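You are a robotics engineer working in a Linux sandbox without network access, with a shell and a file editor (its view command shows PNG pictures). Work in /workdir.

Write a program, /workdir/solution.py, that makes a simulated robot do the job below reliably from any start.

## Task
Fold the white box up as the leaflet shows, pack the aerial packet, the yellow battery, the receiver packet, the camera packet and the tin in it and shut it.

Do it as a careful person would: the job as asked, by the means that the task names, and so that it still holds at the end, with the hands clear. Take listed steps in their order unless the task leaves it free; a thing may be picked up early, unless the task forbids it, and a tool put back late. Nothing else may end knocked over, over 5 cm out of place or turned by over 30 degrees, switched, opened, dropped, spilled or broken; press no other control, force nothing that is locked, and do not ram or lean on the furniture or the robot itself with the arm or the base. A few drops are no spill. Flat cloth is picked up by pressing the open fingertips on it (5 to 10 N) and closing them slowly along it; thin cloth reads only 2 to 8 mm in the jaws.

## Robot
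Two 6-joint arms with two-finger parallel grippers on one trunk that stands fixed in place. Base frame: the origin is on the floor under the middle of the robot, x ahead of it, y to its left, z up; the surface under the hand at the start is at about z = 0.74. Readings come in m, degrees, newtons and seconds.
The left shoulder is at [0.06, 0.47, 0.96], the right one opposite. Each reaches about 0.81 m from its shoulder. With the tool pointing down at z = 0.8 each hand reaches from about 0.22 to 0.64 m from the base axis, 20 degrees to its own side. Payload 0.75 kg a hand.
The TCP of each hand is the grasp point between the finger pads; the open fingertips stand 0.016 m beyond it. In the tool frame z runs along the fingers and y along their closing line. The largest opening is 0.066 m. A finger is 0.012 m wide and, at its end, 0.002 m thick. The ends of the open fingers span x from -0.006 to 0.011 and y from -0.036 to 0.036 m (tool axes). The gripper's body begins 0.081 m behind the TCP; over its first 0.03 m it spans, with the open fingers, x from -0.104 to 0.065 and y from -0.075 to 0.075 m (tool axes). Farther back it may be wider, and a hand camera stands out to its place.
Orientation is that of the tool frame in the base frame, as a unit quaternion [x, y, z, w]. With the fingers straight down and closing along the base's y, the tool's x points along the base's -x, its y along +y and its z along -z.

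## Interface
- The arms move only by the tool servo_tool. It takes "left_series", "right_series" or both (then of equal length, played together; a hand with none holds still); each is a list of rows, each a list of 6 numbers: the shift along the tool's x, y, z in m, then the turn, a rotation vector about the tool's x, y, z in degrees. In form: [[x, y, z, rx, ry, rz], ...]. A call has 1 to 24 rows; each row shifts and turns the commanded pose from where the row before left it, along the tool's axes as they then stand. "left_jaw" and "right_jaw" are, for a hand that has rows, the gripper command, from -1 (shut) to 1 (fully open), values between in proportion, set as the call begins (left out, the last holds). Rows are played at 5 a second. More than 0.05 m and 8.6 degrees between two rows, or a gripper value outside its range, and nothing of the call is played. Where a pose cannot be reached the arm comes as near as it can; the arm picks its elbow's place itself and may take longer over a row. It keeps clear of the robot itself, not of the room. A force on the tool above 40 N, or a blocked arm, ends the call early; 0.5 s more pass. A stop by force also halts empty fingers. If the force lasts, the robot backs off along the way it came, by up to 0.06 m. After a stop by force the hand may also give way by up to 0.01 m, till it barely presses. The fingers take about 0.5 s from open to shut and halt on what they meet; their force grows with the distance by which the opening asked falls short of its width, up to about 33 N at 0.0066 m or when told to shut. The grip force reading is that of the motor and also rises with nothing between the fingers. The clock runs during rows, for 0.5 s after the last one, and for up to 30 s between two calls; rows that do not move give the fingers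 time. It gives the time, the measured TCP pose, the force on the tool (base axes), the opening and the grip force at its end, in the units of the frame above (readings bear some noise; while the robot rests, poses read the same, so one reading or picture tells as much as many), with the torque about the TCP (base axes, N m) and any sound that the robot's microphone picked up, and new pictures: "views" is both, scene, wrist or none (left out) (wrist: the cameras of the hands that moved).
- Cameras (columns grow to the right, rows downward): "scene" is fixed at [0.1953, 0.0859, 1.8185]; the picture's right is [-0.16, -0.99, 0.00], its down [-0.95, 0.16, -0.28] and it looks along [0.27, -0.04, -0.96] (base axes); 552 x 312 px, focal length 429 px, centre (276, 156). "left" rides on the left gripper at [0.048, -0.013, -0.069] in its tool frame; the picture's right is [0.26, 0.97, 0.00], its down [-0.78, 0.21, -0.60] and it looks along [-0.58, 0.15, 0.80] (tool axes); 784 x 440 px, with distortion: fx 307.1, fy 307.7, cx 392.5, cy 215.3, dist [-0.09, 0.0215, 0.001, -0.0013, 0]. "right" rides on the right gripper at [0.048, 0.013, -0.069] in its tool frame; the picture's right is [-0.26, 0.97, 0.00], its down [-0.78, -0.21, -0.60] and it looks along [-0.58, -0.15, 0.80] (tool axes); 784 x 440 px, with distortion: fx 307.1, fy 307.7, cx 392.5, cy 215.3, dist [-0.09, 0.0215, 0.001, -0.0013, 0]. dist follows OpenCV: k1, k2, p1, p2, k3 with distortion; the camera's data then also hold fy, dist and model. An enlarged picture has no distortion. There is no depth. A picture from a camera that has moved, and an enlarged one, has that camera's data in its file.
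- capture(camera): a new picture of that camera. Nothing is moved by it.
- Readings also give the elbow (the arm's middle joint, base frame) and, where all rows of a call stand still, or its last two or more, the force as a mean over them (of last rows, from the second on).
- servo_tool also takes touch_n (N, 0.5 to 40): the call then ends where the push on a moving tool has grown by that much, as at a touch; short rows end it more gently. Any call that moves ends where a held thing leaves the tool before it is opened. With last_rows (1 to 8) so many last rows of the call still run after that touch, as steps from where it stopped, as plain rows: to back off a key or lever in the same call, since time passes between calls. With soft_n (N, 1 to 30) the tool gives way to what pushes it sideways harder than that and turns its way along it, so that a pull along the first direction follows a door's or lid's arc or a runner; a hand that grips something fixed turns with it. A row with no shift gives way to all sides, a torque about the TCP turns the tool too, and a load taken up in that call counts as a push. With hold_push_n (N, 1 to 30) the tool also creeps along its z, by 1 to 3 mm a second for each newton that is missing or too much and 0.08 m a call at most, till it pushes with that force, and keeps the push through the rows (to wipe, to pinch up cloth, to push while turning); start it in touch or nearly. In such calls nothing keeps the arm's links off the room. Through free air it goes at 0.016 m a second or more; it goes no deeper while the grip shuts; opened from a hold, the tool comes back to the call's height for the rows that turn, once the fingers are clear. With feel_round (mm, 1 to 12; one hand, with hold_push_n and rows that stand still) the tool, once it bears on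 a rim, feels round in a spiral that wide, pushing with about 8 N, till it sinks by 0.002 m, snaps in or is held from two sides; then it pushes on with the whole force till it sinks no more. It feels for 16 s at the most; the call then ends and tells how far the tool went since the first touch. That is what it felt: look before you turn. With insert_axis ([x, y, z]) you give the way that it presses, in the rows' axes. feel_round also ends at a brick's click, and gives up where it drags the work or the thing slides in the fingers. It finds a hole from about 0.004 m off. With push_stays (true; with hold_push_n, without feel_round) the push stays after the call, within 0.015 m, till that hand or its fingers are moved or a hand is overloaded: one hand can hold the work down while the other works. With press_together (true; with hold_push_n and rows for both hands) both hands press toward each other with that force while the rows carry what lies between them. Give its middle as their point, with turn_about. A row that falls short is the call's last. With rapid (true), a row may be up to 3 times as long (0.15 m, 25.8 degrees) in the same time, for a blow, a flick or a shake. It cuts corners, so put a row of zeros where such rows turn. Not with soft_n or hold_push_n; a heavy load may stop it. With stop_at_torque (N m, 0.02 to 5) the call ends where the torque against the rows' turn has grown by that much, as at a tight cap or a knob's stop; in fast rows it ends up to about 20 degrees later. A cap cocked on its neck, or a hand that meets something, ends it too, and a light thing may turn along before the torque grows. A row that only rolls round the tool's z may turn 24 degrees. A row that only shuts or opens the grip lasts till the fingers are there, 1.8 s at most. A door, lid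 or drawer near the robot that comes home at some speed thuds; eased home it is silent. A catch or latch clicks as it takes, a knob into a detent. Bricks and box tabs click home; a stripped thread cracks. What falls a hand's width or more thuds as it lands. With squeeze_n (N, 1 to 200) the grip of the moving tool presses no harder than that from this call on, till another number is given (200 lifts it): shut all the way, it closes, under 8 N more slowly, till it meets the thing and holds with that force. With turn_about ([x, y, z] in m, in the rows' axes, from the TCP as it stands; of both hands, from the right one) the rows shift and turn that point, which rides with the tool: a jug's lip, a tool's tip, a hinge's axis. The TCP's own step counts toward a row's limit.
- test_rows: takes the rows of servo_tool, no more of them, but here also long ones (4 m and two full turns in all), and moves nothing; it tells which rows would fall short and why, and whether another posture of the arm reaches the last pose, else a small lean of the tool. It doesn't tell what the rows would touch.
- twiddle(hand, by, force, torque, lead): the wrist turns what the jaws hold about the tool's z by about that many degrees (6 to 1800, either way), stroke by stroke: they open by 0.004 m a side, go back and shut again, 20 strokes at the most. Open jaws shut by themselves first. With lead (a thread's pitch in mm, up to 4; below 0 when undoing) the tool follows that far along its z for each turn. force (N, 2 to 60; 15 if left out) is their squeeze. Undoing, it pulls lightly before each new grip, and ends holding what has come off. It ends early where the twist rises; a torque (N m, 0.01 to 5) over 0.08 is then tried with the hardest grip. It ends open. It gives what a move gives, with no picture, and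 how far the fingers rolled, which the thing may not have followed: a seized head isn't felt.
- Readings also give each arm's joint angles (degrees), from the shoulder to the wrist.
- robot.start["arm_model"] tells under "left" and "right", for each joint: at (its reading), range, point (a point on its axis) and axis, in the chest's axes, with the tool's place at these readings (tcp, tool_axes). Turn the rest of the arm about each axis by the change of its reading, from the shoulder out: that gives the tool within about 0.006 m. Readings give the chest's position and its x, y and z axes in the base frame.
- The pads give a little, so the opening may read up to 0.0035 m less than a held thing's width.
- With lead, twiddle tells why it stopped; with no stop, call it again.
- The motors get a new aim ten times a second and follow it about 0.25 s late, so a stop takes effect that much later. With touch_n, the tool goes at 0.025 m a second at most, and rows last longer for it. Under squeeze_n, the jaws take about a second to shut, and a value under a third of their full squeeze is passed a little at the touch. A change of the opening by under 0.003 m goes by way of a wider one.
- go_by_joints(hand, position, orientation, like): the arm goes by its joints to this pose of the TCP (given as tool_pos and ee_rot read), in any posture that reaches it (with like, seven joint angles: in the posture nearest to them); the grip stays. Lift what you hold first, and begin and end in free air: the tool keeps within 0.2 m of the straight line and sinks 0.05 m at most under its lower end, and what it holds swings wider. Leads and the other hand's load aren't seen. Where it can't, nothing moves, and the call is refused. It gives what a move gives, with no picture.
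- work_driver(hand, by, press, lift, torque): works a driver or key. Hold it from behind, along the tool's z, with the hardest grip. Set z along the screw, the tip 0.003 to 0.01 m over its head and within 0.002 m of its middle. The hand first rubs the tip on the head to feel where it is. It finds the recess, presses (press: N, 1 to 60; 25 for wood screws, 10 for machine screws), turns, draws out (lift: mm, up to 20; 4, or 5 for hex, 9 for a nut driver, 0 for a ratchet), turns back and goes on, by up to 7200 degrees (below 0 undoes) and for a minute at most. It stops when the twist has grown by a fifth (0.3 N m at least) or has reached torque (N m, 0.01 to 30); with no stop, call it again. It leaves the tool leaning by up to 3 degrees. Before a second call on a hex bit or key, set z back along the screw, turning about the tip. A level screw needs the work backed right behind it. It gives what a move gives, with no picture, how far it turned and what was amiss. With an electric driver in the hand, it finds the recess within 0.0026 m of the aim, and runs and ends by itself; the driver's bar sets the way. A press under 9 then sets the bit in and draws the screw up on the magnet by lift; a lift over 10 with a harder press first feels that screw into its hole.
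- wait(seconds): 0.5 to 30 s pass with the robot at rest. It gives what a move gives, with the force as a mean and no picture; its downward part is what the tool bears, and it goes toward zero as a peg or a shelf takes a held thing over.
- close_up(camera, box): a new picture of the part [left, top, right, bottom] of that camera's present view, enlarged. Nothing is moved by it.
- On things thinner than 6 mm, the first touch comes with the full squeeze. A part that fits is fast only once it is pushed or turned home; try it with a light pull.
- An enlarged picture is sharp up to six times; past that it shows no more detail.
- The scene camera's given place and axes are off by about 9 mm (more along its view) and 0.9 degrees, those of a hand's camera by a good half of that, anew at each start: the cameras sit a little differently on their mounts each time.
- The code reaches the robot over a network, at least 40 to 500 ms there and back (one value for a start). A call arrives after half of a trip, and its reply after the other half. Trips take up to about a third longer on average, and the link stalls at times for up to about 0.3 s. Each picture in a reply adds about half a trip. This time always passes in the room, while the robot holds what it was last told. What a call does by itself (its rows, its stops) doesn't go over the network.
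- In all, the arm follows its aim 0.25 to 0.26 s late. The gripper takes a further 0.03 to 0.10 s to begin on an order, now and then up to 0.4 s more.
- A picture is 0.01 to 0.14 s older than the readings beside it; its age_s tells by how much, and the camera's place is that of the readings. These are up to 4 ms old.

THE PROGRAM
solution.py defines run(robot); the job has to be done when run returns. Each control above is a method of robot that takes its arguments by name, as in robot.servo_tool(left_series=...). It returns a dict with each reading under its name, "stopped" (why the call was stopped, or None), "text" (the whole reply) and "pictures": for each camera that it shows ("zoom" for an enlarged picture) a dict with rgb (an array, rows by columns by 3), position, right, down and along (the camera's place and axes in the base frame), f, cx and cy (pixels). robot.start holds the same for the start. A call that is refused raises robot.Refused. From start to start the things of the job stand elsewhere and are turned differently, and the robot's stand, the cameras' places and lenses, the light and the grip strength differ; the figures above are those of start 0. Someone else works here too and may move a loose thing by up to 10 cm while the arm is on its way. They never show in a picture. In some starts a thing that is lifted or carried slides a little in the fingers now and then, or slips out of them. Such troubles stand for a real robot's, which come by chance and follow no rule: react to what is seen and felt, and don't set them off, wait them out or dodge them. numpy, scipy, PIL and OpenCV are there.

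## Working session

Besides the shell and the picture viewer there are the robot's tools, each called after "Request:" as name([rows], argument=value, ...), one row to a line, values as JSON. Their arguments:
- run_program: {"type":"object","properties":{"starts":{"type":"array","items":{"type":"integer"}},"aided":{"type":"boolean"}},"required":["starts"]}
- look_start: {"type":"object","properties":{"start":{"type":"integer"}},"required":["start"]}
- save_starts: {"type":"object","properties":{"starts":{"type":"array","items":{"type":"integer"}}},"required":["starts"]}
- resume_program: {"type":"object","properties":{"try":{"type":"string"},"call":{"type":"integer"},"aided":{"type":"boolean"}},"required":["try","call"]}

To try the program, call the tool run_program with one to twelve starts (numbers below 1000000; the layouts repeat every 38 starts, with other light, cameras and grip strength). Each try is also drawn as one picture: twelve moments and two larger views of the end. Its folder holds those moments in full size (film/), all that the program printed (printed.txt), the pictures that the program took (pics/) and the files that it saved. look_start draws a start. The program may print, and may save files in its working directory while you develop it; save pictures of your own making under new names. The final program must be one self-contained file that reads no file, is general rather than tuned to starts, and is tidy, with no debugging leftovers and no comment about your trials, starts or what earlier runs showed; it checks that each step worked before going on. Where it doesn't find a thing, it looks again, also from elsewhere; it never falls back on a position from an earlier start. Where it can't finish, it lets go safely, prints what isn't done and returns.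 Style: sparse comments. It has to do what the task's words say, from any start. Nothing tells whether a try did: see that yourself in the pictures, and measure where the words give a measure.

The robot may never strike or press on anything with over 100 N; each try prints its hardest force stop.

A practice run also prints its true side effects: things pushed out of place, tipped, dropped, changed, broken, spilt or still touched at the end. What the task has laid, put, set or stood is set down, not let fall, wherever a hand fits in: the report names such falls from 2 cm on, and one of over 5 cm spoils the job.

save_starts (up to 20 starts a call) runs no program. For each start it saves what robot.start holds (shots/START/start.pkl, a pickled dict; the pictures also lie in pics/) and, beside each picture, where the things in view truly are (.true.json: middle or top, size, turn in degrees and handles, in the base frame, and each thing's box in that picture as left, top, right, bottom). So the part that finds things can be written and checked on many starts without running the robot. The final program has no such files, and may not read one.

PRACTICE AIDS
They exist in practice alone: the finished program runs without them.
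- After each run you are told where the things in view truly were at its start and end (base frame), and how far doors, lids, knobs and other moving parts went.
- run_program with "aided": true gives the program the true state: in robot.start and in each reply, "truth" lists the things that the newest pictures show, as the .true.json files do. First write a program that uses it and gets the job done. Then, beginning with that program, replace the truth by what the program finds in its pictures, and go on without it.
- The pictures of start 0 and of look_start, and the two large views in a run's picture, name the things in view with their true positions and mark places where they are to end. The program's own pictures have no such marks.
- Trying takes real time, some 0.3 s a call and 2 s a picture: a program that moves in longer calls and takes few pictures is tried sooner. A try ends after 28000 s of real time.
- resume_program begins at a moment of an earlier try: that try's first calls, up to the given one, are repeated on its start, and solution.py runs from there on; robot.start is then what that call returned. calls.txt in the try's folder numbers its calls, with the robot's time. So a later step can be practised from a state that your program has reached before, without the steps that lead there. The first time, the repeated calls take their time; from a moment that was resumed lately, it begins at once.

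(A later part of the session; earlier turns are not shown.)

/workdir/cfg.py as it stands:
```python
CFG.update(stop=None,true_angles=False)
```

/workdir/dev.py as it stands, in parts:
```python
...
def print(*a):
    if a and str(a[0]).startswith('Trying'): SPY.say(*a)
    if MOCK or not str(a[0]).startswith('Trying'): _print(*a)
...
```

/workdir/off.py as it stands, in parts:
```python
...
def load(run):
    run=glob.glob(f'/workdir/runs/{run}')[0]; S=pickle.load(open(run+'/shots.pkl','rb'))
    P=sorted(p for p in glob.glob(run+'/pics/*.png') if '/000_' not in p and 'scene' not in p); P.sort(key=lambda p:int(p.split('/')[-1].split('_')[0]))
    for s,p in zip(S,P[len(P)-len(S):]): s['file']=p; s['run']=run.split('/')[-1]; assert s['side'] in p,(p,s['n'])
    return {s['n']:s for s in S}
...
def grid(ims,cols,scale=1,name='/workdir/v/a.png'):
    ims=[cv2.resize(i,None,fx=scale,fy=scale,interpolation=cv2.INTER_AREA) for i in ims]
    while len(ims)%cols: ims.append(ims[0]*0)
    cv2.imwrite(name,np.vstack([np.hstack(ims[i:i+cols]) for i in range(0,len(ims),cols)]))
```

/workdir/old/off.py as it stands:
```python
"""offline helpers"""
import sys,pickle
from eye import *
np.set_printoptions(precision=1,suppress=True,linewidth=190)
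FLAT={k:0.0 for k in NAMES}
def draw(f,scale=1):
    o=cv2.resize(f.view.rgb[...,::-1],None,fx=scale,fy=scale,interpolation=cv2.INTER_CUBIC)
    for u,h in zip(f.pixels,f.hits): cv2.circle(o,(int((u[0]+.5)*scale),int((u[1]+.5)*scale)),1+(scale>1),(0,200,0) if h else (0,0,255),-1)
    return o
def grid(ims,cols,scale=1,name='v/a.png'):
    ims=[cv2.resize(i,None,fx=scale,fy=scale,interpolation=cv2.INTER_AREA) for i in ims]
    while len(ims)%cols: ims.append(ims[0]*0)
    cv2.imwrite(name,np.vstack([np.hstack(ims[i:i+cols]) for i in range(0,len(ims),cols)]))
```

```bash
cd /workdir && cat hand.py main.py
```

```text
from eye import *

# ---------------------------------------------------------------- the hands at the box

def shovel(out, lean, tilt, along):
    """A tool that closes across an edge; it leans outward by lean and points along the edge by tilt."""
    return spin(np.cross(Z, out), lean) @ pointing(azimuth(along), tilt)


def within_reach(side, pose, bend=38):
    q = inverse(side, pose)
    return q is not None and q[2] > bend and (q > LIMITS[:, 0] + 4).all() and (q < LIMITS[:, 1] - 4).all()


def drawn_in(side, pose):
    """The pose, or the nearest one toward the shoulder that the arm reaches."""
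    inward = unit((SHOULDER[side] - pose[0]) * [1, 1, 0])
    poses = ((pose[0] + d * inward, pose[1]) for d in np.arange(0, 0.2, 0.005))
    return next((p for p in poses if within_reach(side, p)), pose)


def choices(ranges):
    return [dict(zip(ranges, values)) for values in itertools.product(*ranges.values())]


class Bench:
    """Both hands at work. Places (mm), turns and forces are in the box frame unless called base."""

    def __init__(self, robot):
        self.rig = Rig(robot)
        self.world = World(self.rig)
        self.holder, self.held, self.wanted, self.down = None, None, 0, 0
        self.leaflet, self.nearest = np.zeros((0, 2)), 240

    def arm(self, end):
        """The arm at the lid's end (1) or at the front end (-1)."""
        return self.rig.arms['left' if end * self.world.mirror[1, 1] > 0 else 'right']

    def other(self, arm):
        return self.rig.other(arm)

    def corner(self, R, facing, width):
        """In the tool frame: the shut fingertips, or the lowest corner of the pad that faces this way."""
        if facing is None:
            return TIP
        side = -np.sign(R[:, 1] @ self.world.R @ facing)
        return TIP + [0.005 * np.clip(-10 * R[2, 0], -1, 1), side * width / 2000, 0]

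    def pose(self, point, R, facing=None, width=OPEN, load=(0, 0, 0)):
        R = self.world.R @ R @ self.world.mirror
        return self.world.to_base(point) / 1000 - R @ self.corner(R, facing, width), R, self.world.R @ load

    def where(self, arm, facing=None):
        p, R = arm.pose
        return self.world.to_box(1000 * (p + R @ self.corner(R, facing, 1000 * arm.width)))

    def felt(self, arm):
        return arm.feel() @ self.world.R

    def move(self, paths, brace=None, **options):
        """A move, while the holding hand pushes sideways by brace. Card that leaves the jaws is no reason to stop."""
        paths = {a: path if isinstance(path, list) else [path] for a, path in paths.items()}
        for _ in range(10):
            if self.holder:
                load = self.world.R @ ((0, 0, 0) if brace is None else brace) - self.down * Z
                paths[self.holder] = [(*self.held, load)]
            stop = self.rig.move(paths, **options)
            if stop is None:
                missing = self.wanted - self.holder.feel()[2] if self.holder else 0
                self.down = np.clip(self.down + 0.6 * missing * (not -5 < missing < 3), 5, 40)
                return
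            self.nearest += 5 * ('body' in stop)
            if 'left the tool' not in stop:
                break
            paths = {a: path[int(np.argmin([gap(a.pose, p)[0] for p in path])):] for a, path in paths.items()}
        raise Trouble(stop)

    def press(self, paths, **options):
        self.move(paths, **{'step': 0.008, 'free': False, **options})

    def rise(self, arm, height=130):
        short = TABLE + height / 1000 - arm.goal[0][2]
        if short > 0.01:
            self.move({arm: drawn_in(arm.side, (arm.goal[0] + short * Z, arm.goal[1]))})

    def travel(self, arm, pose, width=None):
        self.rise(arm, 100)
        if self.rig.apart(arm, pose) < 0.01 and not self.holder:
            self.park(self.other(arm))
        self.rig.travel(arm, pose)
        if width is not None and abs(1000 * arm.width - width) > 2:
            self.move({arm: pose}, jaws={arm: width}, rest=2)

    def park(self, *arms):
        for arm in arms:
            if arm is self.holder:
                self.let_go()
            if gap(arm.goal, REST[arm.side])[0] > 0.01:
                self.travel(arm, REST[arm.side])

    def hold(self, arm, point, R, force=22):
        """Holds the box down with shut fingertips."""
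        self.wanted = force
        if self.holder is not arm or np.linalg.norm(self.where(arm)[:2] - point) > 9:
            self.park(self.other(arm))
            self.let_go()
            self.travel(arm, self.pose([*point, 120], R), 0)
            self.move({arm: [self.pose([*point, z], R) for z in (40, 11)]}, step=0.02)
            self.holder, self.held, self.down = arm, self.pose([*point, 5], R)[:2], 0.55 * force
        for _ in range(7):
            self.press({})
            if arm.feel()[2] > force - 3:
                return
        raise Trouble('the card was not felt under the holding hand')

    def let_go(self):
        if self.holder:
            arm, up = self.holder, (self.held[0] + 0.1 * Z, self.held[1])
            if self.rig.apart(arm, up) < 0.06:
                self.park(self.other(arm))
            self.holder = None
            self.move({arm: [self.held, up]}, step=0.02)

    def retreat(self):
        """Takes both hands off whatever they touch, backward along the fingers and up; the holding hand last."""
        for arm in sorted(self.rig.arms.values(), key=lambda a: a is self.holder):
            p, R = arm.pose
            if p[2] < TABLE + 0.12:
                self.rig.move({arm: (p, R)}, jaws={arm: 1000 * arm.width + 10 * (arm is not self.holder)}, rest=2, squeeze_n=200)
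                back = p - 0.04 * R[:, 2]
                way = back, np.r_[back[:2], max(back[2], TABLE + 0.14)]
                self.rig.move({arm: [drawn_in(arm.side, (point, R)) for point in way]}, step=0.015)
        self.holder = None

    def attempt(self, action):
        """Whether the action ran through; if not, the hands are taken off."""
        try:
            action()
            return True
        except Trouble as trouble:
            print('Trying again:', trouble)
            self.retreat()
            self.world.loosen(5, 2)
            return False

    def insist(self, action):
        if not (self.attempt(action) or self.attempt(action)):
            action()

    # ------------------------------------------------------------ looking

    def shoot(self, arm):
        self.rig.wait(0.6)
        view = View(self.rig.robot.capture(camera=arm.side)['pictures'][arm.side], arm)
        other = self.other(arm)
        view.balls = hull(other.side, other.pose, other.width)
        view.mask_fingers(self.world.mounts.get(arm.side) or given_mount(arm.side))
        return view

    def gaze(self, arm, target, distance, turn, sight=21):
        """The pose from which a point (base frame) shows above the open fingers; turn(more) leans more to reach farther."""
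        eye = (self.world.mounts.get(arm.side) or given_mount(arm.side))[0]
        for more in range(0, 40, 4):
            R = turn(more)
            pose = (target - R @ (eye + distance * ry(-sight) @ Z)) / 1000, R
            if within_reach(arm.side, pose):
                return pose
        raise Trouble('no place to look from')

    def bearing(self, arm, point):
        return azimuth(point / 1000 - SHOULDER[arm.side])

    def wide_view(self, arm, target):
        inward = SIGN[arm.side] * X
        self.travel(arm, self.gaze(arm, np.r_[target, 1000 * TABLE], 430, lambda more: spin(inward, 4 + more) @ pointing(0, -14)), OPEN)
        return self.shoot(arm)

    def top_view(self, end, target, distance=240):
        arm, toward = self.arm(end), azimuth(self.world.R @ Y * -end)
        self.travel(arm, self.gaze(arm, self.world.to_base(target), distance, lambda more: pointing(toward, more), 15), OPEN)
        return self.shoot(arm)

    def track(self, view, options=None, moved=(2, 0.7), share=0):
        """Updates the box's place, and picks among options for its angles, from a picture; False if it does not fit."""
        self.world.loosen(*moved)
        fit = self.world.scan(view, options) if options else self.world.fit(view)
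        if not fit.good or fit.share < share:
            return False
        self.world.accept(fit)
        return True

    def look(self, arm, options=None):
        if not self.track(self.shoot(arm), options):
            raise Trouble('the box is not where it was')

    def find_box(self, arm, mirrors=None):
        """Searches the table for the box; returns the picture that showed it."""
        world = self.world
        self.park(self.other(arm))
        for x, y in ((400, 0), (340, 90), (460, 40)):
            view = self.wide_view(arm, (x, -y * SIGN[arm.side]))
            self.adjust_camera(view)
            fits, before = [], (world.state.copy(), world.cover.copy())
            for mirror in mirrors or [world.mirror]:
                world.mirror = mirror
                place = world.search(view)
                world.state[12:] = place
                world.loosen(60, 20)
                fits.append((world.fit(view, guess=world.in_box(world.camera(view), place)), mirror, place))
                world.state, world.cover = before[0].copy(), before[1].copy()
            fit, world.mirror, place = max(fits, key=lambda c: c[0].count * c[0].share)
            if fit.good and fit.count > 50:
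                world.state[12:] = place
                world.accept(fit)
                return view
        raise Trouble('the box was not found')

    def adjust_camera(self, view):
        """Learns the table's colour and, from the clearest picture of the fingers, how the camera sits."""
        world = self.world
        if view.side not in world.tints:
            world.tints[view.side], world.clearest[view.side] = view.table_colour(), 0
            world.mounts[view.side] = given_mount(view.side)
        clearness, mount = find_mount(view)
        if clearness > world.clearest[view.side]:
            world.clearest[view.side], world.mounts[view.side] = clearness, mount

    def calibrate(self):
        """Finds the flat blank and the leaflet, and learns from them where the hands truly are."""
        world, arms, wide = self.world, list(self.rig.arms.values()), []
        self.move({arm: arm.goal for arm in arms}, jaws=dict.fromkeys(arms, OPEN), rest=2)
        for arm in arms[::-1]:
            state, cover = world.state.copy(), world.cover.copy()
            views = [self.find_box(arm, None if wide else [np.diag([1.0, m, 1]) for m in (1, -1)])]
            end = 1 if arm is self.arm(1) else -1
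            for across, height, tilt in ((0, 150, 8), (-45, 80, 20), (50, 70, 10)):
                point = np.array([across, 60 + 125 * end, height], float)
                point += max(0, 300 - world.to_base(point)[0]) * X
                self.travel(arm, drawn_in(arm.side, self.pose(point, pointing(-90 * end, tilt))))
                views.append(self.shoot(arm))
                self.adjust_camera(views[-1])
                if not self.track(views[-1], moved=(0, 0)):
                    views = [self.find_box(arm)]
            if world.clearest[arm.side] < 36:
                raise Trouble('the fingers do not show in their camera')
            # With the camera's seat settled, the pictures are fitted anew.
            guesses = [world.in_box(world.camera(view), world.place) for view in views]
            world.state[:12], world.cover = state[:12], cover
            if wide and np.linalg.norm(world.place - state[12:]) < 30:
                world.state[12:] = state[12:]
            else:
                world.loosen(60, 20)
            for fit in (world.fit(view, guess=guess) for view, guess in zip(views, guesses)):
                if fit.good:
                    world.accept(fit)
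            wide.append(views[0])
        self.leaflet = np.vstack([world.leaflet_foot(view) for view in wide])

    def survey(self, end, target, options=None, share=0.4):
        """Measures the box's place, and the angles of some creases, from above."""
        if any(self.track(self.top_view(end, target, distance), options, (3, 1), share) for distance in (240, 300)):
            return
        self.attempt(lambda: self.find_box(self.arm(end)))
        if not self.track(self.top_view(end, target, 270), options, (3, 1)):
            raise Trouble('the folds could not be made out')

    def locate(self):
        """Measures the box's place. Once the front wall stands it is seen from within: from without, its foot and rim look alike."""
        arm = self.arm(-1)
        if self.world.angles['front'] > 84:
            self.travel(arm, drawn_in(arm.side, self.pose([0, -50, 130], pointing(-90, -20))), OPEN)
            view = self.shoot(arm)
        else:
            view = self.top_view(-1, [0, -60, 0], 280)
        if not self.track(view, moved=(5, 1.5), share=0.4):
            self.find_box(arm)

    # ------------------------------------------------------------ sliding the box

    def home(self, x=398):
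        return np.array([x, -67 * self.world.mirror[1, 1], 0])

    def room_behind(self, points, margin):
        """How far from the robot the box may lie before these points of it come near the leaflet."""
        points = np.asarray(points, float)[:, :2] @ self.world.mirror[:2, :2] + self.home(0)[:2]
        apart = self.leaflet[:, None] - points
        return apart[..., 0][abs(apart[..., 1]) < margin + 10].min(initial=1000) - margin

    def station(self, near, far, along=(0, 0), ease=0):
        """Has the box lie square and where the fingers can work from -near to far across it, at these places along it."""
        card = np.vstack([np.linspace(shape, np.roll(shape, 1, 0), 8).reshape(-1, 3) for shape in outlines(self.world.angles).values()])
        work = [(far, y) for y in np.linspace(*along, 12)]
        most = min(558 - far, 420, self.room_behind(work, 28), self.room_behind(card, 5))
        least = min(self.nearest + near, most - 12)
        goal = self.home(np.clip(398, least + 6, most - 6))
        for attempt in range(7):
            x, y, yaw = self.world.place
            slack = ease + max(0, attempt - 3)
            if least - 2 * slack <= x <= most + 2 * slack and abs(y - goal[1]) < 11 + 2 * slack and abs(yaw) < 3 + slack:
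                return
            self.slide(goal)
        raise Trouble('the box could not be slid into place')

    def free_spot(self):
        """A bare place on the floor of the box."""
        world = self.world
        taken = np.vstack([world.to_box(thing.edges())[:, :2] for thing in world.things.values()])
        spots = np.array([(x, y) for x in range(-40, 41, 2) for y in range(-30, 1, 5)])
        room = np.linalg.norm((spots[:, None] - taken) * [1, 0.7], axis=2).min(1)
        room[[any(thing.covers(world.to_base([*spot, 0])) for thing in world.things.values()) for spot in spots]] = 0
        return spots[(np.minimum(room, 20) - 0.03 * abs(spots - [0, -15]).sum(1)).argmax()]

    def slide(self, goal):
        """Drags the box by two fingertips, as far apart as its flat parts allow."""
        world, spots = self.world, {}
        self.let_go()
        for end, y, wide in ((1, *((302, 55) if world.angles['flap'] < 6 else (245, 45))), (-1, -160, 65)):
            arm = self.arm(end)
            point = np.array([np.clip(385 - world.to_base([0, y, 0])[0], -wide, wide), y, 0])
            spots[arm] = point, pointing(self.bearing(arm, world.to_base(point)), 10)
        if world.angles['front'] > 6:
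            spots[self.arm(-1)] = np.r_[self.free_spot(), 0], pointing(azimuth(world.R @ -Y), -20)

        def poses(place, height, pushes):
            turn = rz(place[2]) @ world.mirror
            return {arm: ((np.r_[place[:2], 1000 * TABLE + height] + turn @ point) / 1000 - R @ TIP, R, -pushes[arm] * Z)
                    for arm, (point, R) in spots.items()}

        start, pushes = world.place.copy(), dict.fromkeys(spots, 0.0)
        for arm, pose in poses(start, 100, pushes).items():
            self.travel(arm, pose, 0)
        self.move(poses(start, 12, pushes), step=0.02)
        pushes = dict.fromkeys(spots, 6.0)
        world.loosen(*(0.15 * np.array([np.linalg.norm((goal - start) * [1, 1, 3]), abs(goal - start)[2]]) + [4, 1]))
        for t in np.linspace(0, 1, 2 + int(np.linalg.norm((goal - start) * [1, 1, 4]) / 15)):
            world.state[12:] = start + t * (goal - start)
            self.press(poses(world.place, 4, pushes), step=0.006)
            for arm in spots:
                pushes[arm] = np.clip(pushes[arm] + 0.5 * (12 - arm.feel()[2]), 5, 16)
            if max(np.linalg.norm(arm.force) for arm in spots) > 30:
                break
        self.move(poses(world.place, 100, dict.fromkeys(spots, 0.0)), step=0.02)
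        self.park(self.arm(1))
        self.locate()
from pack import *

# ---------------------------------------------------------------- the job

class Job:
    def __init__(self, robot):
        self.bench = Bench(robot)
        self.packer = Packer(self.bench)
        self.angles = self.bench.world.angles

    def ensure(self, done, act, measure, tries=4):
        """Acts and measures till the result is there."""
        for attempt in range(tries):
            if done():
                return
            self.bench.attempt(lambda: act(attempt))
            self.bench.insist(measure)
        if not done():
            raise Trouble('it would not stay')

    def find(self):
        self.bench.insist(self.bench.calibrate)
        self.bench.insist(lambda: self.packer.search(SLOTS))

    def measure_side(self, s):
        side, ears = SIDES[s] + ' side', [f'{SIDES[s]} {end} ear' for end in ENDS.values()]
        options = choices({side: range(0, 100, 4)})
        if max(self.angles[ear] for ear in ears) < 20:
            options = [{**option, **dict.fromkeys(ears, ear * (option[side] > 60))} for option in options for ear in (-4, -14, -26)]
        self.bench.survey(-1, [45 * s, -30, 40], options)

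    def sides(self):
        for s, side in SIDES.items():
            self.ensure(lambda: self.angles[side + ' side'] > 70, lambda _: fold_side(self.bench, s), lambda: self.measure_side(s))

    def ears(self):
        for end in (-1, 1):
            for s, side in SIDES.items():
                name = f'{side} {ENDS[end]} ear'
                options = choices({side + ' side': range(62, 95, 4), name: range(-90, 160, 6)})
                self.ensure(lambda: self.angles[name] > 74, lambda attempt: fold_ear(self.bench, s, end, 16 - 3 * attempt),
                            lambda: self.bench.survey(end, [45 * s, 70 * end, 30], options))

    def front(self):
        for s, side in SIDES.items():
            self.ensure(lambda: self.angles[side + ' side'] > 78, lambda _: fold_side(self.bench, s, 92, None), lambda: self.measure_side(s))
        options = [dict(front=a, rim=min(b, 45), inner=max(0, b - 45)) for a in range(0, 70, 6) for b in range(0, 130, 12)]
        options += [dict(front=90, rim=80, inner=b) for b in range(20, 101, 10)]

        def locked():
            return self.angles['front'] > 84 and self.angles['rim'] + self.angles['inner'] > 168

        def measure():
            # Once both tabs were heard to click home, only the box's place is left to measure.
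            if not locked():
                return self.bench.survey(-1, [0, -55, 30], options)
            self.bench.park(self.bench.arm(1))
            self.bench.locate()

        self.ensure(locked, lambda _: Roll(self.bench).run(), measure, 6)

    def wings(self):
        for s, side in SIDES.items():
            name = side + ' wing'
            self.ensure(lambda: self.angles[name] > 82, lambda attempt: fold_wing(self.bench, s, 150 + 3 * attempt),
                        lambda: self.bench.survey(1, [40 * s, 220, 30], choices({name: range(0, 116, 4)})))

    def flap(self):
        self.ensure(lambda: self.angles['flap'] > 42, lambda _: fold_flap(self.bench),
                    lambda: self.bench.survey(1, [0, 260, 20], choices({'flap': range(0, 100, 4)})))

    def lid(self):
        def measure():
            self.bench.survey(-1, [0, -20, 50], options, 0.3)

        def measure_open():
            self.bench.locate()
            measure()

        lid = Lid(self.bench)
        options = [dict(back=a, lid=b, flap=88 if a + b > 160 else 48) for a in range(0, 91, 6) for b in range(0, 97, 6)]
        self.ensure(lambda: self.angles['back'] > 16, lambda _: lid.lift(), measure_open)
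        self.ensure(lambda: self.angles['back'] + self.angles['lid'] > 172, lambda _: lid.shut(), measure)

    def steps(self):
        return [('find the blank and the things', self.find), ('make room for the folding', self.packer.clear),
                ('fold the sides up', self.sides), ('turn the ears in', self.ears), ('lock the front wall', self.front),
                ('fold the wings up', self.wings), ('fold the flap up', self.flap), ('pack the things', self.packer.pack),
                ('shut the lid', self.lid)]


def run(robot):
    job = Job(robot)
    steps = job.steps()
    try:
        while steps:
            steps[0][1]()
            steps.pop(0)
        print('The box is folded, packed and shut.')
    except Exception as error:
        print(f'Stopped ({error}). Not done:', ', '.join(what for what, _ in steps))
    job.bench.retreat()
    for arm in job.bench.rig.arms.values():
        job.bench.attempt(lambda: job.bench.park(arm))
```

```bash
cd /workdir
grep -n "" runs/063_start28/log.txt | grep -n -E "CK 7[0-9][0-9]|TRACK|accept|Trouble|stop" | awk -F: '$2>0' | tail -150 | head -5; grep -n "TRACK FAILED" runs/063_start28/log.txt | head -3; grep -n "TRACK FAILED" runs/063_start32/log.txt | head -3; cat lg.sh
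```

```text
4:4:   5   accept 0.75 184 place [396.8  16.8  24.1] err [ 11.8 -14.2  -1.9] 
6:6:   8   accept 0.68 142 place [396.1  17.2  24.6] err [ 11.1 -13.8  -1.4] 
8:8:  11   accept 0.61 121 place [396.4  17.5  24.1] err [ 11.4 -13.5  -1.9] 
10:10:  14   accept 0.79 157 place [395.6  17.2  24.5] err [ 10.6 -13.8  -1.5] 
11:11:  14   accept 0.75 184 place [397.5  16.4  23.9] err [ 12.5 -14.6  -2.1] 
727: 761   TRACK FAILED
730: 764   TRACK FAILED
736: 770   TRACK FAILED
619: 705   TRACK FAILED
631: 734   TRACK FAILED
634: 737   TRACK FAILED
#!/bin/bash
# lg.sh RUN FROM TO [names regex to keep]: part of a log
awk -v a=$2 -v b=$3 '$1>=a && $1<=b' runs/$1/log.txt | python3 -c "
import sys,re
keep=sys.argv[1]
for l in sys.stdin:
    l=re.sub(r'\b([A-Za-z]+)=(-?\d+)(?=\s)',lambda m:m.group(0) if re.fullmatch(keep,m.group(1)) or 'accept' in l or 'survey ' in l else '',l)
    l=re.sub(r' raw(\d+)',lambda m:' raw'+m.group(1) if int(m.group(1))>27 else '',l)
    if len(sys.argv)>2: l=re.sub(r'([lr]) \[[-0-9 ]*\] w0 F(\[[-0-9 ]*\])',r'\1\2',l)
    print(re.sub(' +',' ',l.strip())[:170])
" "${4:-.*}" $5
```

```bash
cd /workdir && ./lg.sh 063_start28 690 790 'xx' | cut -c1-190; echo; ./lg.sh 063_start32 660 745 'xx' | cut -c1-190
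```

```text
690 l [30 290 10] w66 F[-3 13 -3] | r [-20 206 7] w0 F[3 -2 28] raw29
691 l [32 289 11] w66 F[-3 16 -3] | r [-20 206 7] w0 F[0 -8 30] raw32
692 l [31 289 11] w66 F[-2 20 -5] | r [-20 206 6] w0 F[-1 -13 27] raw30
693 l [32 289 11] w66 F[1 21 -6] | r [-20 206 8] w0 F[-1 -15 27] raw31
694 l [32 289 11] w66 F[2 20 -7] | r [-19 206 8] w0 F[-3 -15 27] raw32
695 l [32 289 13] w66 F[4 20 -7] | r [-19 206 8] w0 F[-2 -15 25] raw30
696 l [33 288 15] w66 F[5 20 -7] | r [-19 206 8] w0 F[-2 -14 26] raw31
697 l [32 288 18] w66 F[6 21 -8] | r [-19 206 8] w0 F[-3 -15 26] raw31
698 l [32 288 19] w66 F[5 21 -7] | r [-20 206 7] w0 F[-2 -15 27] raw31
699 l [32 287 21] w66 F[6 23 -7] | r [-20 206 7] w0 F[-2 -14 27] raw31
700 l [32 286 24] w66 F[4 23 -5] | r [-20 206 7] w0 F[-2 -15 26] raw30
700 pry flap (21, 20) True turned 21 push 22
701 l [28 297 34] w66 F[-1 1 -3] | r [-19 206 7] w0 F[1 -1 27] raw28
703 shot l fold_flap/fold/look true
703 accept 0.78 50 place [403.9 -71.7 0.5] err [ 1.9 -5.7 0.5] flap=6(6)
704 l [31 294 17] w66 F[-3 3 2] | r [-19 207 7] w0 F[2 -0 26]
705 l [30 295 13] w66 F[-4 2 2] | r [-19 206 7] w0 F[2 -0 25]
706 l [30 295 11] w66 F[1 0 2] | r [-19 206 7] w0 F[2 1 24]
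707 l [31 295 10] w66 F[1 -0 5] | r [-19 206 7] w0 F[3 3 23]
708 l [30 295 10] w66 F[-2 2 9] | r [-19 206 7] w0 F[3 3 22]
709 l [29 289 10] w66 F[-3 12 2] | r [-20 206 8] w0 F[1 -3 19]
710 l [30 289 10] w66 F[-1 11 -2] | r [-20 207 7] w0 F[4 -1 23]
711 l [30 289 11] w66 F[-0 10 -2] | r [-19 206 7] w0 F[3 -2 24]
712 l [30 289 12] w66 F[1 8 -4] | r [-19 206 7] w0 F[2 -1 26]
713 l [30 288 15] w66 F[2 11 -4] | r [-19 206 7] w0 F[1 -4 25]
714 l [30 288 17] w66 F[1 11 -4] | r [-19 206 7] w0 F[1 -5 27] raw29
715 l [30 286 21] w66 F[3 8 -7] | r [-20 207 7] w0 F[-0 -8 26] raw29
716 l [30 285 22] w66 F[3 12 -4] | r [-20 206 7] w0 F[1 -7 26] raw28
717 l [29 285 24] w66 F[3 10 -6] | r [-20 206 7] w0 F[2 -5 24]
717 pry flap (10, 20) True turned 22 push 12
718 l [30 246 43] w66 F[1 5 1] | r [-20 206 7] w0 F[3 -1 24]
719 l [28 282 116] w66 F[-1 1 -3] | r [-20 206 7] w0 F[3 4 25]
722 shot l survey/<genexpr>/top_view true
722 accept 0.71 150 place [402.3 -72.5 0.3] err [ 0.3 -6.5 0.3] flap=51(51)
722 survey flap=51(51)
722 == pack the things
723 CK stage
725 r [-19 208 104] w0 F[-0 0 -1]
727 CK pack_one
730 shot l pack_one/transfer/close_look true
730 things aer [696 242]157 e[1 -10]-0
732 l [298 312 80] w66 F[2 1 1]
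735 !! stopped in row 3 (left hand): the force on the tool passed its limit at 43 N (the readings are from
735 lower stopped in row 3 (left hand): the force on the tool passed its limit at 43 N (the readings are from after the stop); the commanded pose is now the measured one 
735 Trying again: the aerial packet was not gripped
738 CK pack_one
741 shot l pack_one/transfer/close_look true
741 things aer [696 242]157 e[1 -10]-0
743 l [298 312 81] w66 F[2 0 2]
748 lower None miss [0 1 1] F [-7 3 2] w66 at [695 243 764]
755 lower None miss [8 1 15] F [13 11 23] w23 at [395 -71 767]
757 l [-8 -1 78] w27 F[14 5 5]
759 l [-7 38 105] w66 F[-1 3 -2]
761 shot l pack_one/transfer/close_look true
761 TRACK FAILED
761 things yel [344 -396]137 e[-6 -6]-7 | tin [369 -455]5 e[-1 -8]62
764 shot l pack_one/transfer/close_look true
764 TRACK FAILED
764 things aer [408 -67]99 e[1 -2]6 | yel [345 -395]140 e[-5 -5]-4
764 transfer aerial packet True [5 5 14]
765 CK pack_one
768 r [22 -13 112] w66 F[-4 -3 2]
770 shot r pack_one/transfer/close_look true
770 TRACK FAILED
770 things rec [489 338]65 e[1 -7]-0 | cam [370 454]71 e[2 -3]2
773 shot r pack_one/transfer/close_look true
773 TRACK FAILED
773 things rec [487 334]64 e[-1 -11]-1 | cam [368 451]74 e[-0 -6]5
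776 shot r search/attempt/wide_view true
776 things yel [344 -395]143 e[-6 -5]-1 | tin [367 -454]78 e[-3 -7]-45
780 shot l search/attempt/wide_view true
780 things aer [430 -62]111 e[1 -5]3 | rec [489 338]64 e[1 -7]-1 | cam [369 451]69 e[1 -6]-0
784 shot r pack_one/transfer/close_look true
784 TRACK FAILED
784 things rec [488 337]64 e[0 -8]-1 | cam [369 450]71 e[1 -7]2
787 shot r pack_one/transfer/close_look true
787 TRACK FAILED
787 things rec [488 339]65 e[0 -6]-0 | cam [369 457]73 e[1 -0]4
790 shot r search/attempt/wide_view true
790 things yel [344 -394]143 e[-6 -4]-1 | tin [366 -453]153 e[-4 -6]30

663 lower None miss [1 -0 -0] F [-3 0 1] w66 at [339 338 764]
671 lower None miss [-1 1 -0] F [1 -0 1] w22 at [395 -67 767]
673 l [-8 -3 94] w32 F[-0 0 -2]
675 l [2 41 113] w66 F[-2 4 0]
677 shot l pack_one/transfer/close_look true
677 accept 0.49 57 place [402. -65.2 0.1] err [-1. -0.2 0.1]
677 things aer [394 -66]90 e[-0 -1]0 | yel [546 -373]16 e[5 -7]1 | tin [447 -553]52 e[0 -9]13
677 transfer aerial packet True [-8 -1 14]
678 CK pack_one
681 r [126 -330 102] w66 F[-5 -1 -0]
683 shot r pack_one/transfer/close_look true
683 things yel [541 -367]15 e[0 -1]-0
685 r [139 -303 81] w66 F[-5 -1 -0]
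691 lower None miss [0 2 1] F [-0 1 2] w66 at [544 -366 763]
699 lower None miss [1 1 6] F [-6 -2 12] w29 at [458 -87 766]
701 r [55 -26 83] w37 F[0 0 -4]
703 r [71 -49 103] w66 F[-0 1 -1]
705 shot r pack_one/transfer/close_look true
705 TRACK FAILED
705 things yel [458 -94]96 e[-2 2]2
705 transfer yellow battery True [56 -29 14]
706 CK pack_one
710 shot l pack_one/transfer/close_look true
710 things rec [472 386]141 e[0 -1]-0
712 l [71 451 78] w66 F[4 -1 -0]
718 lower None miss [0 0 -1] F [-4 1 3] w66 at [472 387 764]
728 lower None miss [4 -1 5] F [2 7 23] w36 at [346 -94 767]
730 l [-74 -23 45] w45 F[-1 -0 -2]
732 l [-45 12 112] w66 F[1 -0 -2]
734 shot l pack_one/transfer/close_look true
734 TRACK FAILED
734 things
737 shot l pack_one/transfer/close_look true
737 TRACK FAILED
737 things
741 shot r search/attempt/wide_view true
741 things
745 shot l search/attempt/wide_view true
745 things cam [380 443]141 e[-0 3]1
```

```bash
cd /workdir && cat dev.py; ls runs/063_start28; cat off.py
```

```text
from main import *
import pickle,os,hashlib,traceback,time,copy
np.set_printoptions(precision=1,suppress=True,linewidth=200)
CFG=dict(stop=None,first=None,true_angles=False,verbose=1)
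exec(open('/workdir/cfg.py').read())
def I(v): return '['+' '.join(f'{x:.0f}' for x in np.ravel(v))+']'
def short(k): return ''.join(w[0] for w in k.split()).upper() if ' ' in k else k
class Spy:
    def __init__(s,robot):
        s.robot,s.Refused,s.start=robot,robot.Refused,robot.start; s.n=0; s.last=robot.start; s.t=robot.start['t']; s.truth=robot.start.get('truth') or []; s.log=open('log.txt','w'); s.shots=[]; s.job=None; s.fmax=0
    def say(s,*a,loud=False):
        line=f'{s.n:4d} '+' '.join(str(x) for x in a); s.log.write(line+'\n'); s.log.flush()
        if loud and (MOCK or 'FAILED' in line or 'DONE' in line): print(line)
    def __getattr__(s,name):
        def call(**k):
            try: r=getattr(s.robot,name)(**k)
            except s.Refused as e:
                s.n+=1; s.say('REFUSED',name,str(e)[:150],loud=True); raise
            s.n+=1
            if 't' in r: s.last=r; s.t=r['t']
            if r.get('truth'): s.truth=r['truth']
            if r.get('stopped'): s.say('!!',r['stopped'][:100],loud='left the tool' not in r['stopped'])
            for l in r['text'].split('\n'):
                if 'heard' in l or 'out of reach' in l: s.say('>>',l[:140],loud=True)
            return r
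        return call
    def names(s):
        flip=s.job.bench.world.mirror[1,1]<0
        TN={'front':'front wall','rim':'wall top','inner':'inner wall','back':'back wall','lid':'lid','flap':'lid flap'}
        for a,b in (('near','right' if flip else 'left'),('far','left' if flip else 'right')):
            for c,d in (('side','side'),('front ear','front ear'),('back ear','back ear'),('wing','lid wing')): TN[a+' '+c]=b+' '+d
        return TN
    def angles(s):
        now={t['name'][10:]:t['now'] for t in s.truth if 'now' in t}
        return {k:now[v] for k,v in s.names().items() if v in now}
    def box(s):
        for t in s.truth:
            if t['name']=='white box': return np.array([t['centre'][0]*1000,t['centre'][1]*1000,(t['yaw']+90)%180-90])
    def key(s): return '/workdir/ck/'+hashlib.md5(repr([round(s.last['t'],1),np.round(s.last['left_tool_pos'],3).tolist(),np.round(s.last['right_tool_pos'],3).tolist()]).encode()).hexdigest()[:12]+'.pkl'
    def save(s,what):
        j=s.job; b=j.bench; w=b.world; b.rig.wait(0.5)
        st=dict(n=s.n,stage=s.stage,world={k:v for k,v in vars(w).items() if k not in('rig','things')},things={k:(t.name,t.centre,t.yaw,t.size) for k,t in w.things.items()},
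            bench={k:(v.side if isinstance(v,Arm) else v) for k,v in vars(b).items() if k not in('rig','world')},arms={k:vars(a) for k,a in b.rig.arms.items()},
            job={k:v for k,v in vars(j).items() if k not in ('bench','packer','angles')})
        pickle.dump(st,open(s.key(),'wb')); s.say('CK',what,f't={s.t:.0f}'); pickle.dump(s.shots,open('shots.pkl','wb'))
    def load(s):
        import glob
        def far(f):
            st=pickle.load(open(f,'rb')); return sum(np.linalg.norm(st['arms'][k]['told'][0]-s.last[k+'_tool_pos'])+0.001*abs(st['arms'][k]['joints']-s.job.bench.rig.arms[k].joints).sum() for k in SIGN)+(CFG.get('n',st['n'])!=st['n'])
        f=s.key() if os.path.exists(s.key()) else min(glob.glob('/workdir/ck/*.pkl'),key=far)
        print('checkpoint',f,far(f),s.last['t'])
        st=pickle.load(open(f,'rb')); j=s.job; b=j.bench; w=b.world; s.n=st['n']
        w.angles.update(st['world'].pop('angles')); vars(w).update(st['world']); w.things.update({k:Thing(*t) for k,t in st['things'].items()})
        vars(b).update(st['bench']); b.holder=b.rig.arms.get(b.holder); vars(j).update(st['job'])
        for k,a in b.rig.arms.items(): vars(a).update(st['arms'][k])
        return st['stage']
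SPY=None
def after(cls,name):
    def deco(f):
        old=getattr(cls,name)
        def new(self,*a,**k):
            r=old(self,*a,**k); f(self,r,*a,**k); return r
        setattr(cls,name,new)
    return deco
def before(cls,name):
    def deco(f):
        old=getattr(cls,name)
        def new(self,*a,**k):
            f(self,*a,**k); return old(self,*a,**k)
        setattr(cls,name,new)
    return deco
def angs(d): return ' '.join(f'{short(k)}={v:.0f}' for k,v in d.items() if abs(v)>0.5)
@after(Bench,'shoot')
def _(b,v,arm):
    w=b.world; caller=[f.name for f in traceback.extract_stack()[:-2] if f.name not in('new','<lambda>')][-3:]
    SPY.shots.append(copy.deepcopy(dict(n=SPY.n,side=v.side,joints=v.joints,width=v.width,balls=v.balls,caller=caller,world={k:x for k,x in vars(w).items() if k not in('rig','things')},truth=SPY.truth,angles=SPY.angles(),box=SPY.box())))
    SPY.say('shot',v.side[0],'/'.join(caller),'true',angs(SPY.angles()))
@after(World,'fit')
def _(w,f,view,*a,**k):
    if CFG['verbose']>1: SPY.say(f'  fit {f.share:.2f} {f.count}')
@after(World,'accept')
def _(w,r,f):
    T=SPY.angles(); tb=SPY.box()
    SPY.say(f'  accept {f.share:.2f} {f.count} place',w.place,'err',w.place-tb if tb is not None else '',' '.join(f'{short(k)}={w.angles[k]:.0f}'+(f'({T[k]:.0f})' if k in T else '') for k in f.free))
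@after(Bench,'track')
def _(b,r,*a,**k):
    if not r: SPY.say('  TRACK FAILED',loud=True)
@after(Bench,'survey')
def _(b,r,end,target,options=None,share=0):
    T=SPY.angles(); w=b.world; names=list(options[0]) if options else []
    SPY.say('survey',' '.join(f'{short(k)}={w.angles[k]:.0f}'+(f'({T[k]:.0f})' if k in T else '') for k in names),'<<<'*any(abs(w.angles[k]-T.get(k,w.angles[k]))>4 for k in names))
    if CFG['true_angles']: w.angles.update(T)
@before(World,'scan')
def _(w,view,options): SPY.shots[-1]['options']=options
@before(Bench,'slide')
def _(b,goal): SPY.say('slide',b.world.place,'->',goal)
@after(Bench,'hold')
def _(b,r,arm,*a,**k): SPY.say('hold',arm.side[0],I(b.where(arm)),'down',round(b.down),I(b.felt(arm)))
@after(Bench,'move')
def _(b,r,paths,*a,**k):
    if CFG['verbose']: SPY.say('   ',' | '.join(f"{x.side[0]} {I(b.where(x))} w{1000*x.width:.0f} F{I(b.felt(x))} raw{np.linalg.norm(x.force):.0f}" for x in b.rig.arms.values() if x in paths or x is b.holder),angs(SPY.angles()))
@after(Lever,'pry')
def _(l,r,*a): SPY.say('pry',l.name,a,r,f'turned {l.turned:.0f} push {l.push:.0f}',angs(SPY.angles()),loud=not r)
@after(Packer,'note')
def _(p,seen,view):
    T={t['name']:t for t in SPY.truth}
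    SPY.say('  things',' | '.join(f"{k[:3]} {I(t.centre[:2])}{t.yaw:.0f}"+(f" e{I(t.centre[:2]-1000*np.array(T[k]['centre'][:2]))}{wrap(2*(t.yaw-T[k]['yaw']))/2:.0f}" if k in T else '')+'*'*int(t.size[1]<t.size[2]) for k,t in seen.items()))
@after(Packer,'transfer')
def _(p,r,name,*a,**k): SPY.say('transfer',name,r,I(p.world.to_box(p.things[name].centre)),loud=True)
@before(Job,'ensure')
def _(j,done,*a,**k):
    if not done(): SPY.save('ensure')
@before(Packer,'pack_one')
def _(p,*a,**k): SPY.save('pack_one')
@after(Lever,'bear_down')
def _(l,r,*a): SPY.say('bear',l.name,f'{azimuth(l.tip()-[0,1.5])+2.4:.1f}',I(l.force()),angs(SPY.angles()))
@after(Roll,'step')
def _(l,r,leading,backing,*a,**k):
    A=SPY.angles(); tip=l.tip()
    if 'inner' not in A: return
    up=180-A['front']; c=np.array([0,1.5])+47.9*ray(up)+6.9*ray(up-A['rim']); d=up-A['rim']-A['inner']
    SPY.say('roll',f"{A['front']:.0f}/{A['rim']:.0f}/{A['inner']:.0f} s{A.get('near side',0):.0f},{A.get('far side',0):.0f} e{A.get('near front ear',0):.0f},{A.get('far front ear',0):.0f} r{(tip-c)@ray(d):.0f} g{(tip-c)@ray(d+90)-1.5:.0f} m{I(leading-tip)} L{I(l.load)} F{I(l.bench.felt(l.arm)[1:])}")
@after(Bench,'locate')
def _(b,r): SPY.say('locate',b.world.place)
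@after(Roll,'latch')
def _(l,r): SPY.say('latch',r,angs(SPY.angles()),loud=True)
@after(Packer,'lower')
def _(p,r,arm,pose): SPY.say('  lower',r,'miss',I(1000*(arm.pose[0]-pose[0])),'F',I(arm.feel()),f'w{1000*arm.width:.0f} at',I(1000*pose[0]))
@before(Packer,'draw_near')
def _(p,name): SPY.save('draw_near '+name)
_print=print
def print(*a):
    if a and str(a[0]).startswith('Trying'): SPY.say(*a)
    if MOCK or not str(a[0]).startswith('Trying'): _print(*a)
def run(robot):
    global SPY
    SPY=spy=Spy(robot); spy.job=job=Job(spy); steps=job.steps(); i=0
    if robot.start['t']>0.5: i=spy.load()
    if CFG['first'] is not None: i=CFG['first']
    try:
        for spy.stage in range(i,len(steps) if CFG['stop'] is None else CFG['stop']):
            spy.say('==',steps[spy.stage][0],f't={spy.t:.0f}',loud=True)
            if spy.stage: spy.save('stage')
            steps[spy.stage][1]()
        spy.stage+=1; spy.save('end'); spy.say('DONE',f't={spy.t:.0f}',loud=True)
    except Exception as e:
        spy.say('FAILED',repr(e),' < '.join(f'{f.name}:{f.lineno}' for f in traceback.extract_tb(e.__traceback__)[::-1] if f.name not in('new','<lambda>')),loud=True)
        if MOCK and not isinstance(e,Trouble): raise
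    pickle.dump(spy.shots,open('shots.pkl','wb'))
    job.bench.retreat(); job.bench.park(*job.bench.rig.arms.values())
MOCK=False
calls.txt
film
film.png
log.txt
pics
printed.txt
shots.pkl
solution.py
"""offline helpers"""
import sys,pickle,glob,json,types,copy,time
from main import *
np.set_printoptions(precision=1,suppress=True,linewidth=190)
def load(run):
    run=glob.glob(f'/workdir/runs/{run}')[0]; S=pickle.load(open(run+'/shots.pkl','rb'))
    P=sorted(p for p in glob.glob(run+'/pics/*.png') if '/000_' not in p and 'scene' not in p); P.sort(key=lambda p:int(p.split('/')[-1].split('_')[0]))
    for s,p in zip(S,P[len(P)-len(S):]): s['file']=p; s['run']=run.split('/')[-1]; assert s['side'] in p,(p,s['n'])
    return {s['n']:s for s in S}
def restore(s):
    j=json.load(open(s['file'][:-3]+'json')); j=j.get('camera',j); bgr=cv2.imread(s['file'])
    pic=dict(j,rgb=bgr[...,::-1]); v=View(pic,types.SimpleNamespace(side=s['side'],joints=s['joints'],width=s['width'])); v.balls=s['balls']; v.bgr=bgr
    w=World(types.SimpleNamespace(arms={})); vars(w).update(copy.deepcopy(s['world'])); v.mask_fingers(w.mounts.get(v.side) or given_mount(v.side))
    return w,v
def draw(v,f=None,scale=1,text=''):
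    o=cv2.resize(v.bgr,None,fx=scale,fy=scale,interpolation=cv2.INTER_CUBIC)
    if f is not None and hasattr(f,'hits'):
        for u,h in zip(f.edges.pixels,f.hits): cv2.circle(o,(int((u[0]+.5)*scale),int((u[1]+.5)*scale)),1+(scale>1),(0,200,0) if h else (0,0,255),-1)
    cv2.putText(o,text,(5,o.shape[0]-10),0,0.6,(0,255,255),1); return o
def grid(ims,cols,scale=1,name='/workdir/v/a.png'):
    ims=[cv2.resize(i,None,fx=scale,fy=scale,interpolation=cv2.INTER_AREA) for i in ims]
    while len(ims)%cols: ims.append(ims[0]*0)
    cv2.imwrite(name,np.vstack([np.hstack(ims[i:i+cols]) for i in range(0,len(ims),cols)]))
```

```bash
cd /workdir && cat > t10.py <<'E'
from off import *
for run,a,b in (('063_start28',700,900),('063_start32',660,860)):
    S=load(run)
    for n,s in S.items():
        if a<=n<=b: print(run,n,s['side'],s['caller'][-1],s['box'],s['world']['state'][12:],s['file'].split('/')[-1])
S=load('063_start28'); T=load('063_start32')
ims=[cv2.imread(x['file']) for x in (S[741],S[761],S[764],T[677],T[705],T[734])]
grid(ims,3,0.66)
E
python3 t10.py
```

```text
063_start28 703 left look [402. -66.   0.] [405.4 -70.7   0.9] 762_left.png
063_start28 722 left top_view [402. -66.   0.] [403.9 -71.7   0.5] 781_left.png
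063_start28 730 left close_look [402. -64.   0.] [402.3 -72.5   0.3] 790_left.png
063_start28 741 left close_look [402. -64.   0.] [402.3 -72.5   0.3] 801_left.png
063_start28 761 left close_look [277. -79.   0.] [402.3 -72.5   0.3] 821_left.png
063_start28 764 left close_look [277. -79.   0.] [402.3 -72.5   0.3] 824_left.png
063_start28 770 right close_look [278. -79.   0.] [402.3 -72.5   0.3] 831_right.png
063_start28 773 right close_look [278. -79.   0.] [402.3 -72.5   0.3] 834_right.png
063_start28 776 right wide_view [278. -79.   0.] [402.3 -72.5   0.3] 837_right.png
063_start28 780 left wide_view [278. -79.   0.] [402.3 -72.5   0.3] 841_left.png
063_start28 784 right close_look [278. -79.   0.] [402.3 -72.5   0.3] 845_right.png
063_start28 787 right close_look [278. -79.   0.] [402.3 -72.5   0.3] 848_right.png
063_start28 790 right wide_view [278. -79.   0.] [402.3 -72.5   0.3] 851_right.png
063_start28 794 left wide_view [278. -79.   0.] [402.3 -72.5   0.3] 855_left.png
063_start28 798 right close_look [278. -79.   0.] [402.3 -72.5   0.3] 859_right.png
063_start28 801 right close_look [278. -79.   0.] [402.3 -72.5   0.3] 862_right.png
063_start28 804 right wide_view [278. -79.   0.] [402.3 -72.5   0.3] 865_right.png
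063_start28 808 left wide_view [278. -79.   0.] [402.3 -72.5   0.3] 869_left.png
063_start28 812 right close_look [278. -79.   0.] [402.3 -72.5   0.3] 874_right.png
063_start28 815 right close_look [278. -79.   0.] [402.3 -72.5   0.3] 877_right.png
063_start28 818 right wide_view [278. -79.   0.] [402.3 -72.5   0.3] 880_right.png
063_start28 822 left wide_view [278. -79.   0.] [402.3 -72.5   0.3] 884_left.png
063_start28 843 right close_look [277. -79.   0.] [402.3 -72.5   0.3] 905_right.png
063_start28 846 right close_look [277. -79.   0.] [402.3 -72.5   0.3] 908_right.png
063_start28 849 right wide_view [277. -79.   0.] [402.3 -72.5   0.3] 911_right.png
063_start28 853 left wide_view [277. -79.   0.] [402.3 -72.5   0.3] 916_left.png
063_start28 857 right wide_view [277. -79.   0.] [402.3 -72.5   0.3] 920_right.png
063_start28 861 left wide_view [277. -79.   0.] [402.3 -72.5   0.3] 924_left.png
063_start28 866 right close_look [277. -79.   0.] [402.3 -72.5   0.3] 929_right.png
063_start28 890 right close_look [277. -79.   0.] [402.3 -72.5   0.3] 953_right.png
063_start28 895 left close_look [277. -79.   0.] [402.3 -72.5   0.3] 958_left.png
063_start32 677 left close_look [403. -65.   0.] [401.6 -67.3  -0.1] 736_left.png
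063_start32 683 right close_look [403. -65.   0.] [402.  -65.2   0.1] 742_right.png
063_start32 705 right close_look [324. -28. -13.] [402.  -65.2   0.1] 764_right.png
063_start32 710 left close_look [324. -28. -13.] [402.  -65.2   0.1] 770_left.png
063_start32 734 left close_look [316. -41. -16.] [402.  -65.2   0.1] 794_left.png
063_start32 737 left close_look [316. -41. -16.] [402.  -65.2   0.1] 797_left.png
063_start32 741 right wide_view [316. -41. -16.] [402.  -65.2   0.1] 801_right.png
063_start32 745 left wide_view [316. -41. -16.] [402.  -65.2   0.1] 805_left.png
063_start32 749 right wide_view [316. -41. -16.] [402.  -65.2   0.1] 809_right.png
063_start32 754 left close_look [316. -41. -16.] [402.  -65.2   0.1] 815_left.png
063_start32 775 left close_look [316. -41. -16.] [402.  -65.2   0.1] 836_left.png
063_start32 780 right close_look [316. -41. -16.] [402.  -65.2   0.1] 841_right.png
063_start32 802 right close_look [305. -39. -15.] [402.  -65.2   0.1] 864_right.png
063_start32 805 right top_view [305. -39. -15.] [402.  -65.2   0.1] 867_right.png
063_start32 808 right close_look [305. -39. -15.] [402.  -65.2   0.1] 870_right.png
063_start32 811 right close_look [305. -39. -15.] [402.  -65.2   0.1] 873_right.png
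063_start32 814 right wide_view [305. -39. -15.] [402.  -65.2   0.1] 876_right.png
063_start32 818 left wide_view [305. -39. -15.] [402.  -65.2   0.1] 880_left.png
063_start32 822 right wide_view [305. -39. -15.] [402.  -65.2   0.1] 884_right.png
063_start32 826 left wide_view [305. -39. -15.] [402.  -65.2   0.1] 888_left.png
063_start32 830 right wide_view [305. -39. -15.] [402.  -65.2   0.1] 892_right.png
063_start32 834 left wide_view [305. -39. -15.] [402.  -65.2   0.1] 896_left.png
063_start32 838 right wide_view [305. -39. -15.] [402.  -65.2   0.1] 901_right.png
063_start32 842 left wide_view [305. -39. -15.] [402.  -65.2   0.1] 905_left.png
063_start32 846 right wide_view [305. -39. -15.] [402.  -65.2   0.1] 909_right.png
063_start32 850 left wide_view [305. -39. -15.] [402.  -65.2   0.1] 913_left.png
063_start32 854 right wide_view [305. -39. -15.] [402.  -65.2   0.1] 917_right.png
063_start32 858 right close_look [305. -39. -15.] [402.  -65.2   0.1] 921_right.png
```

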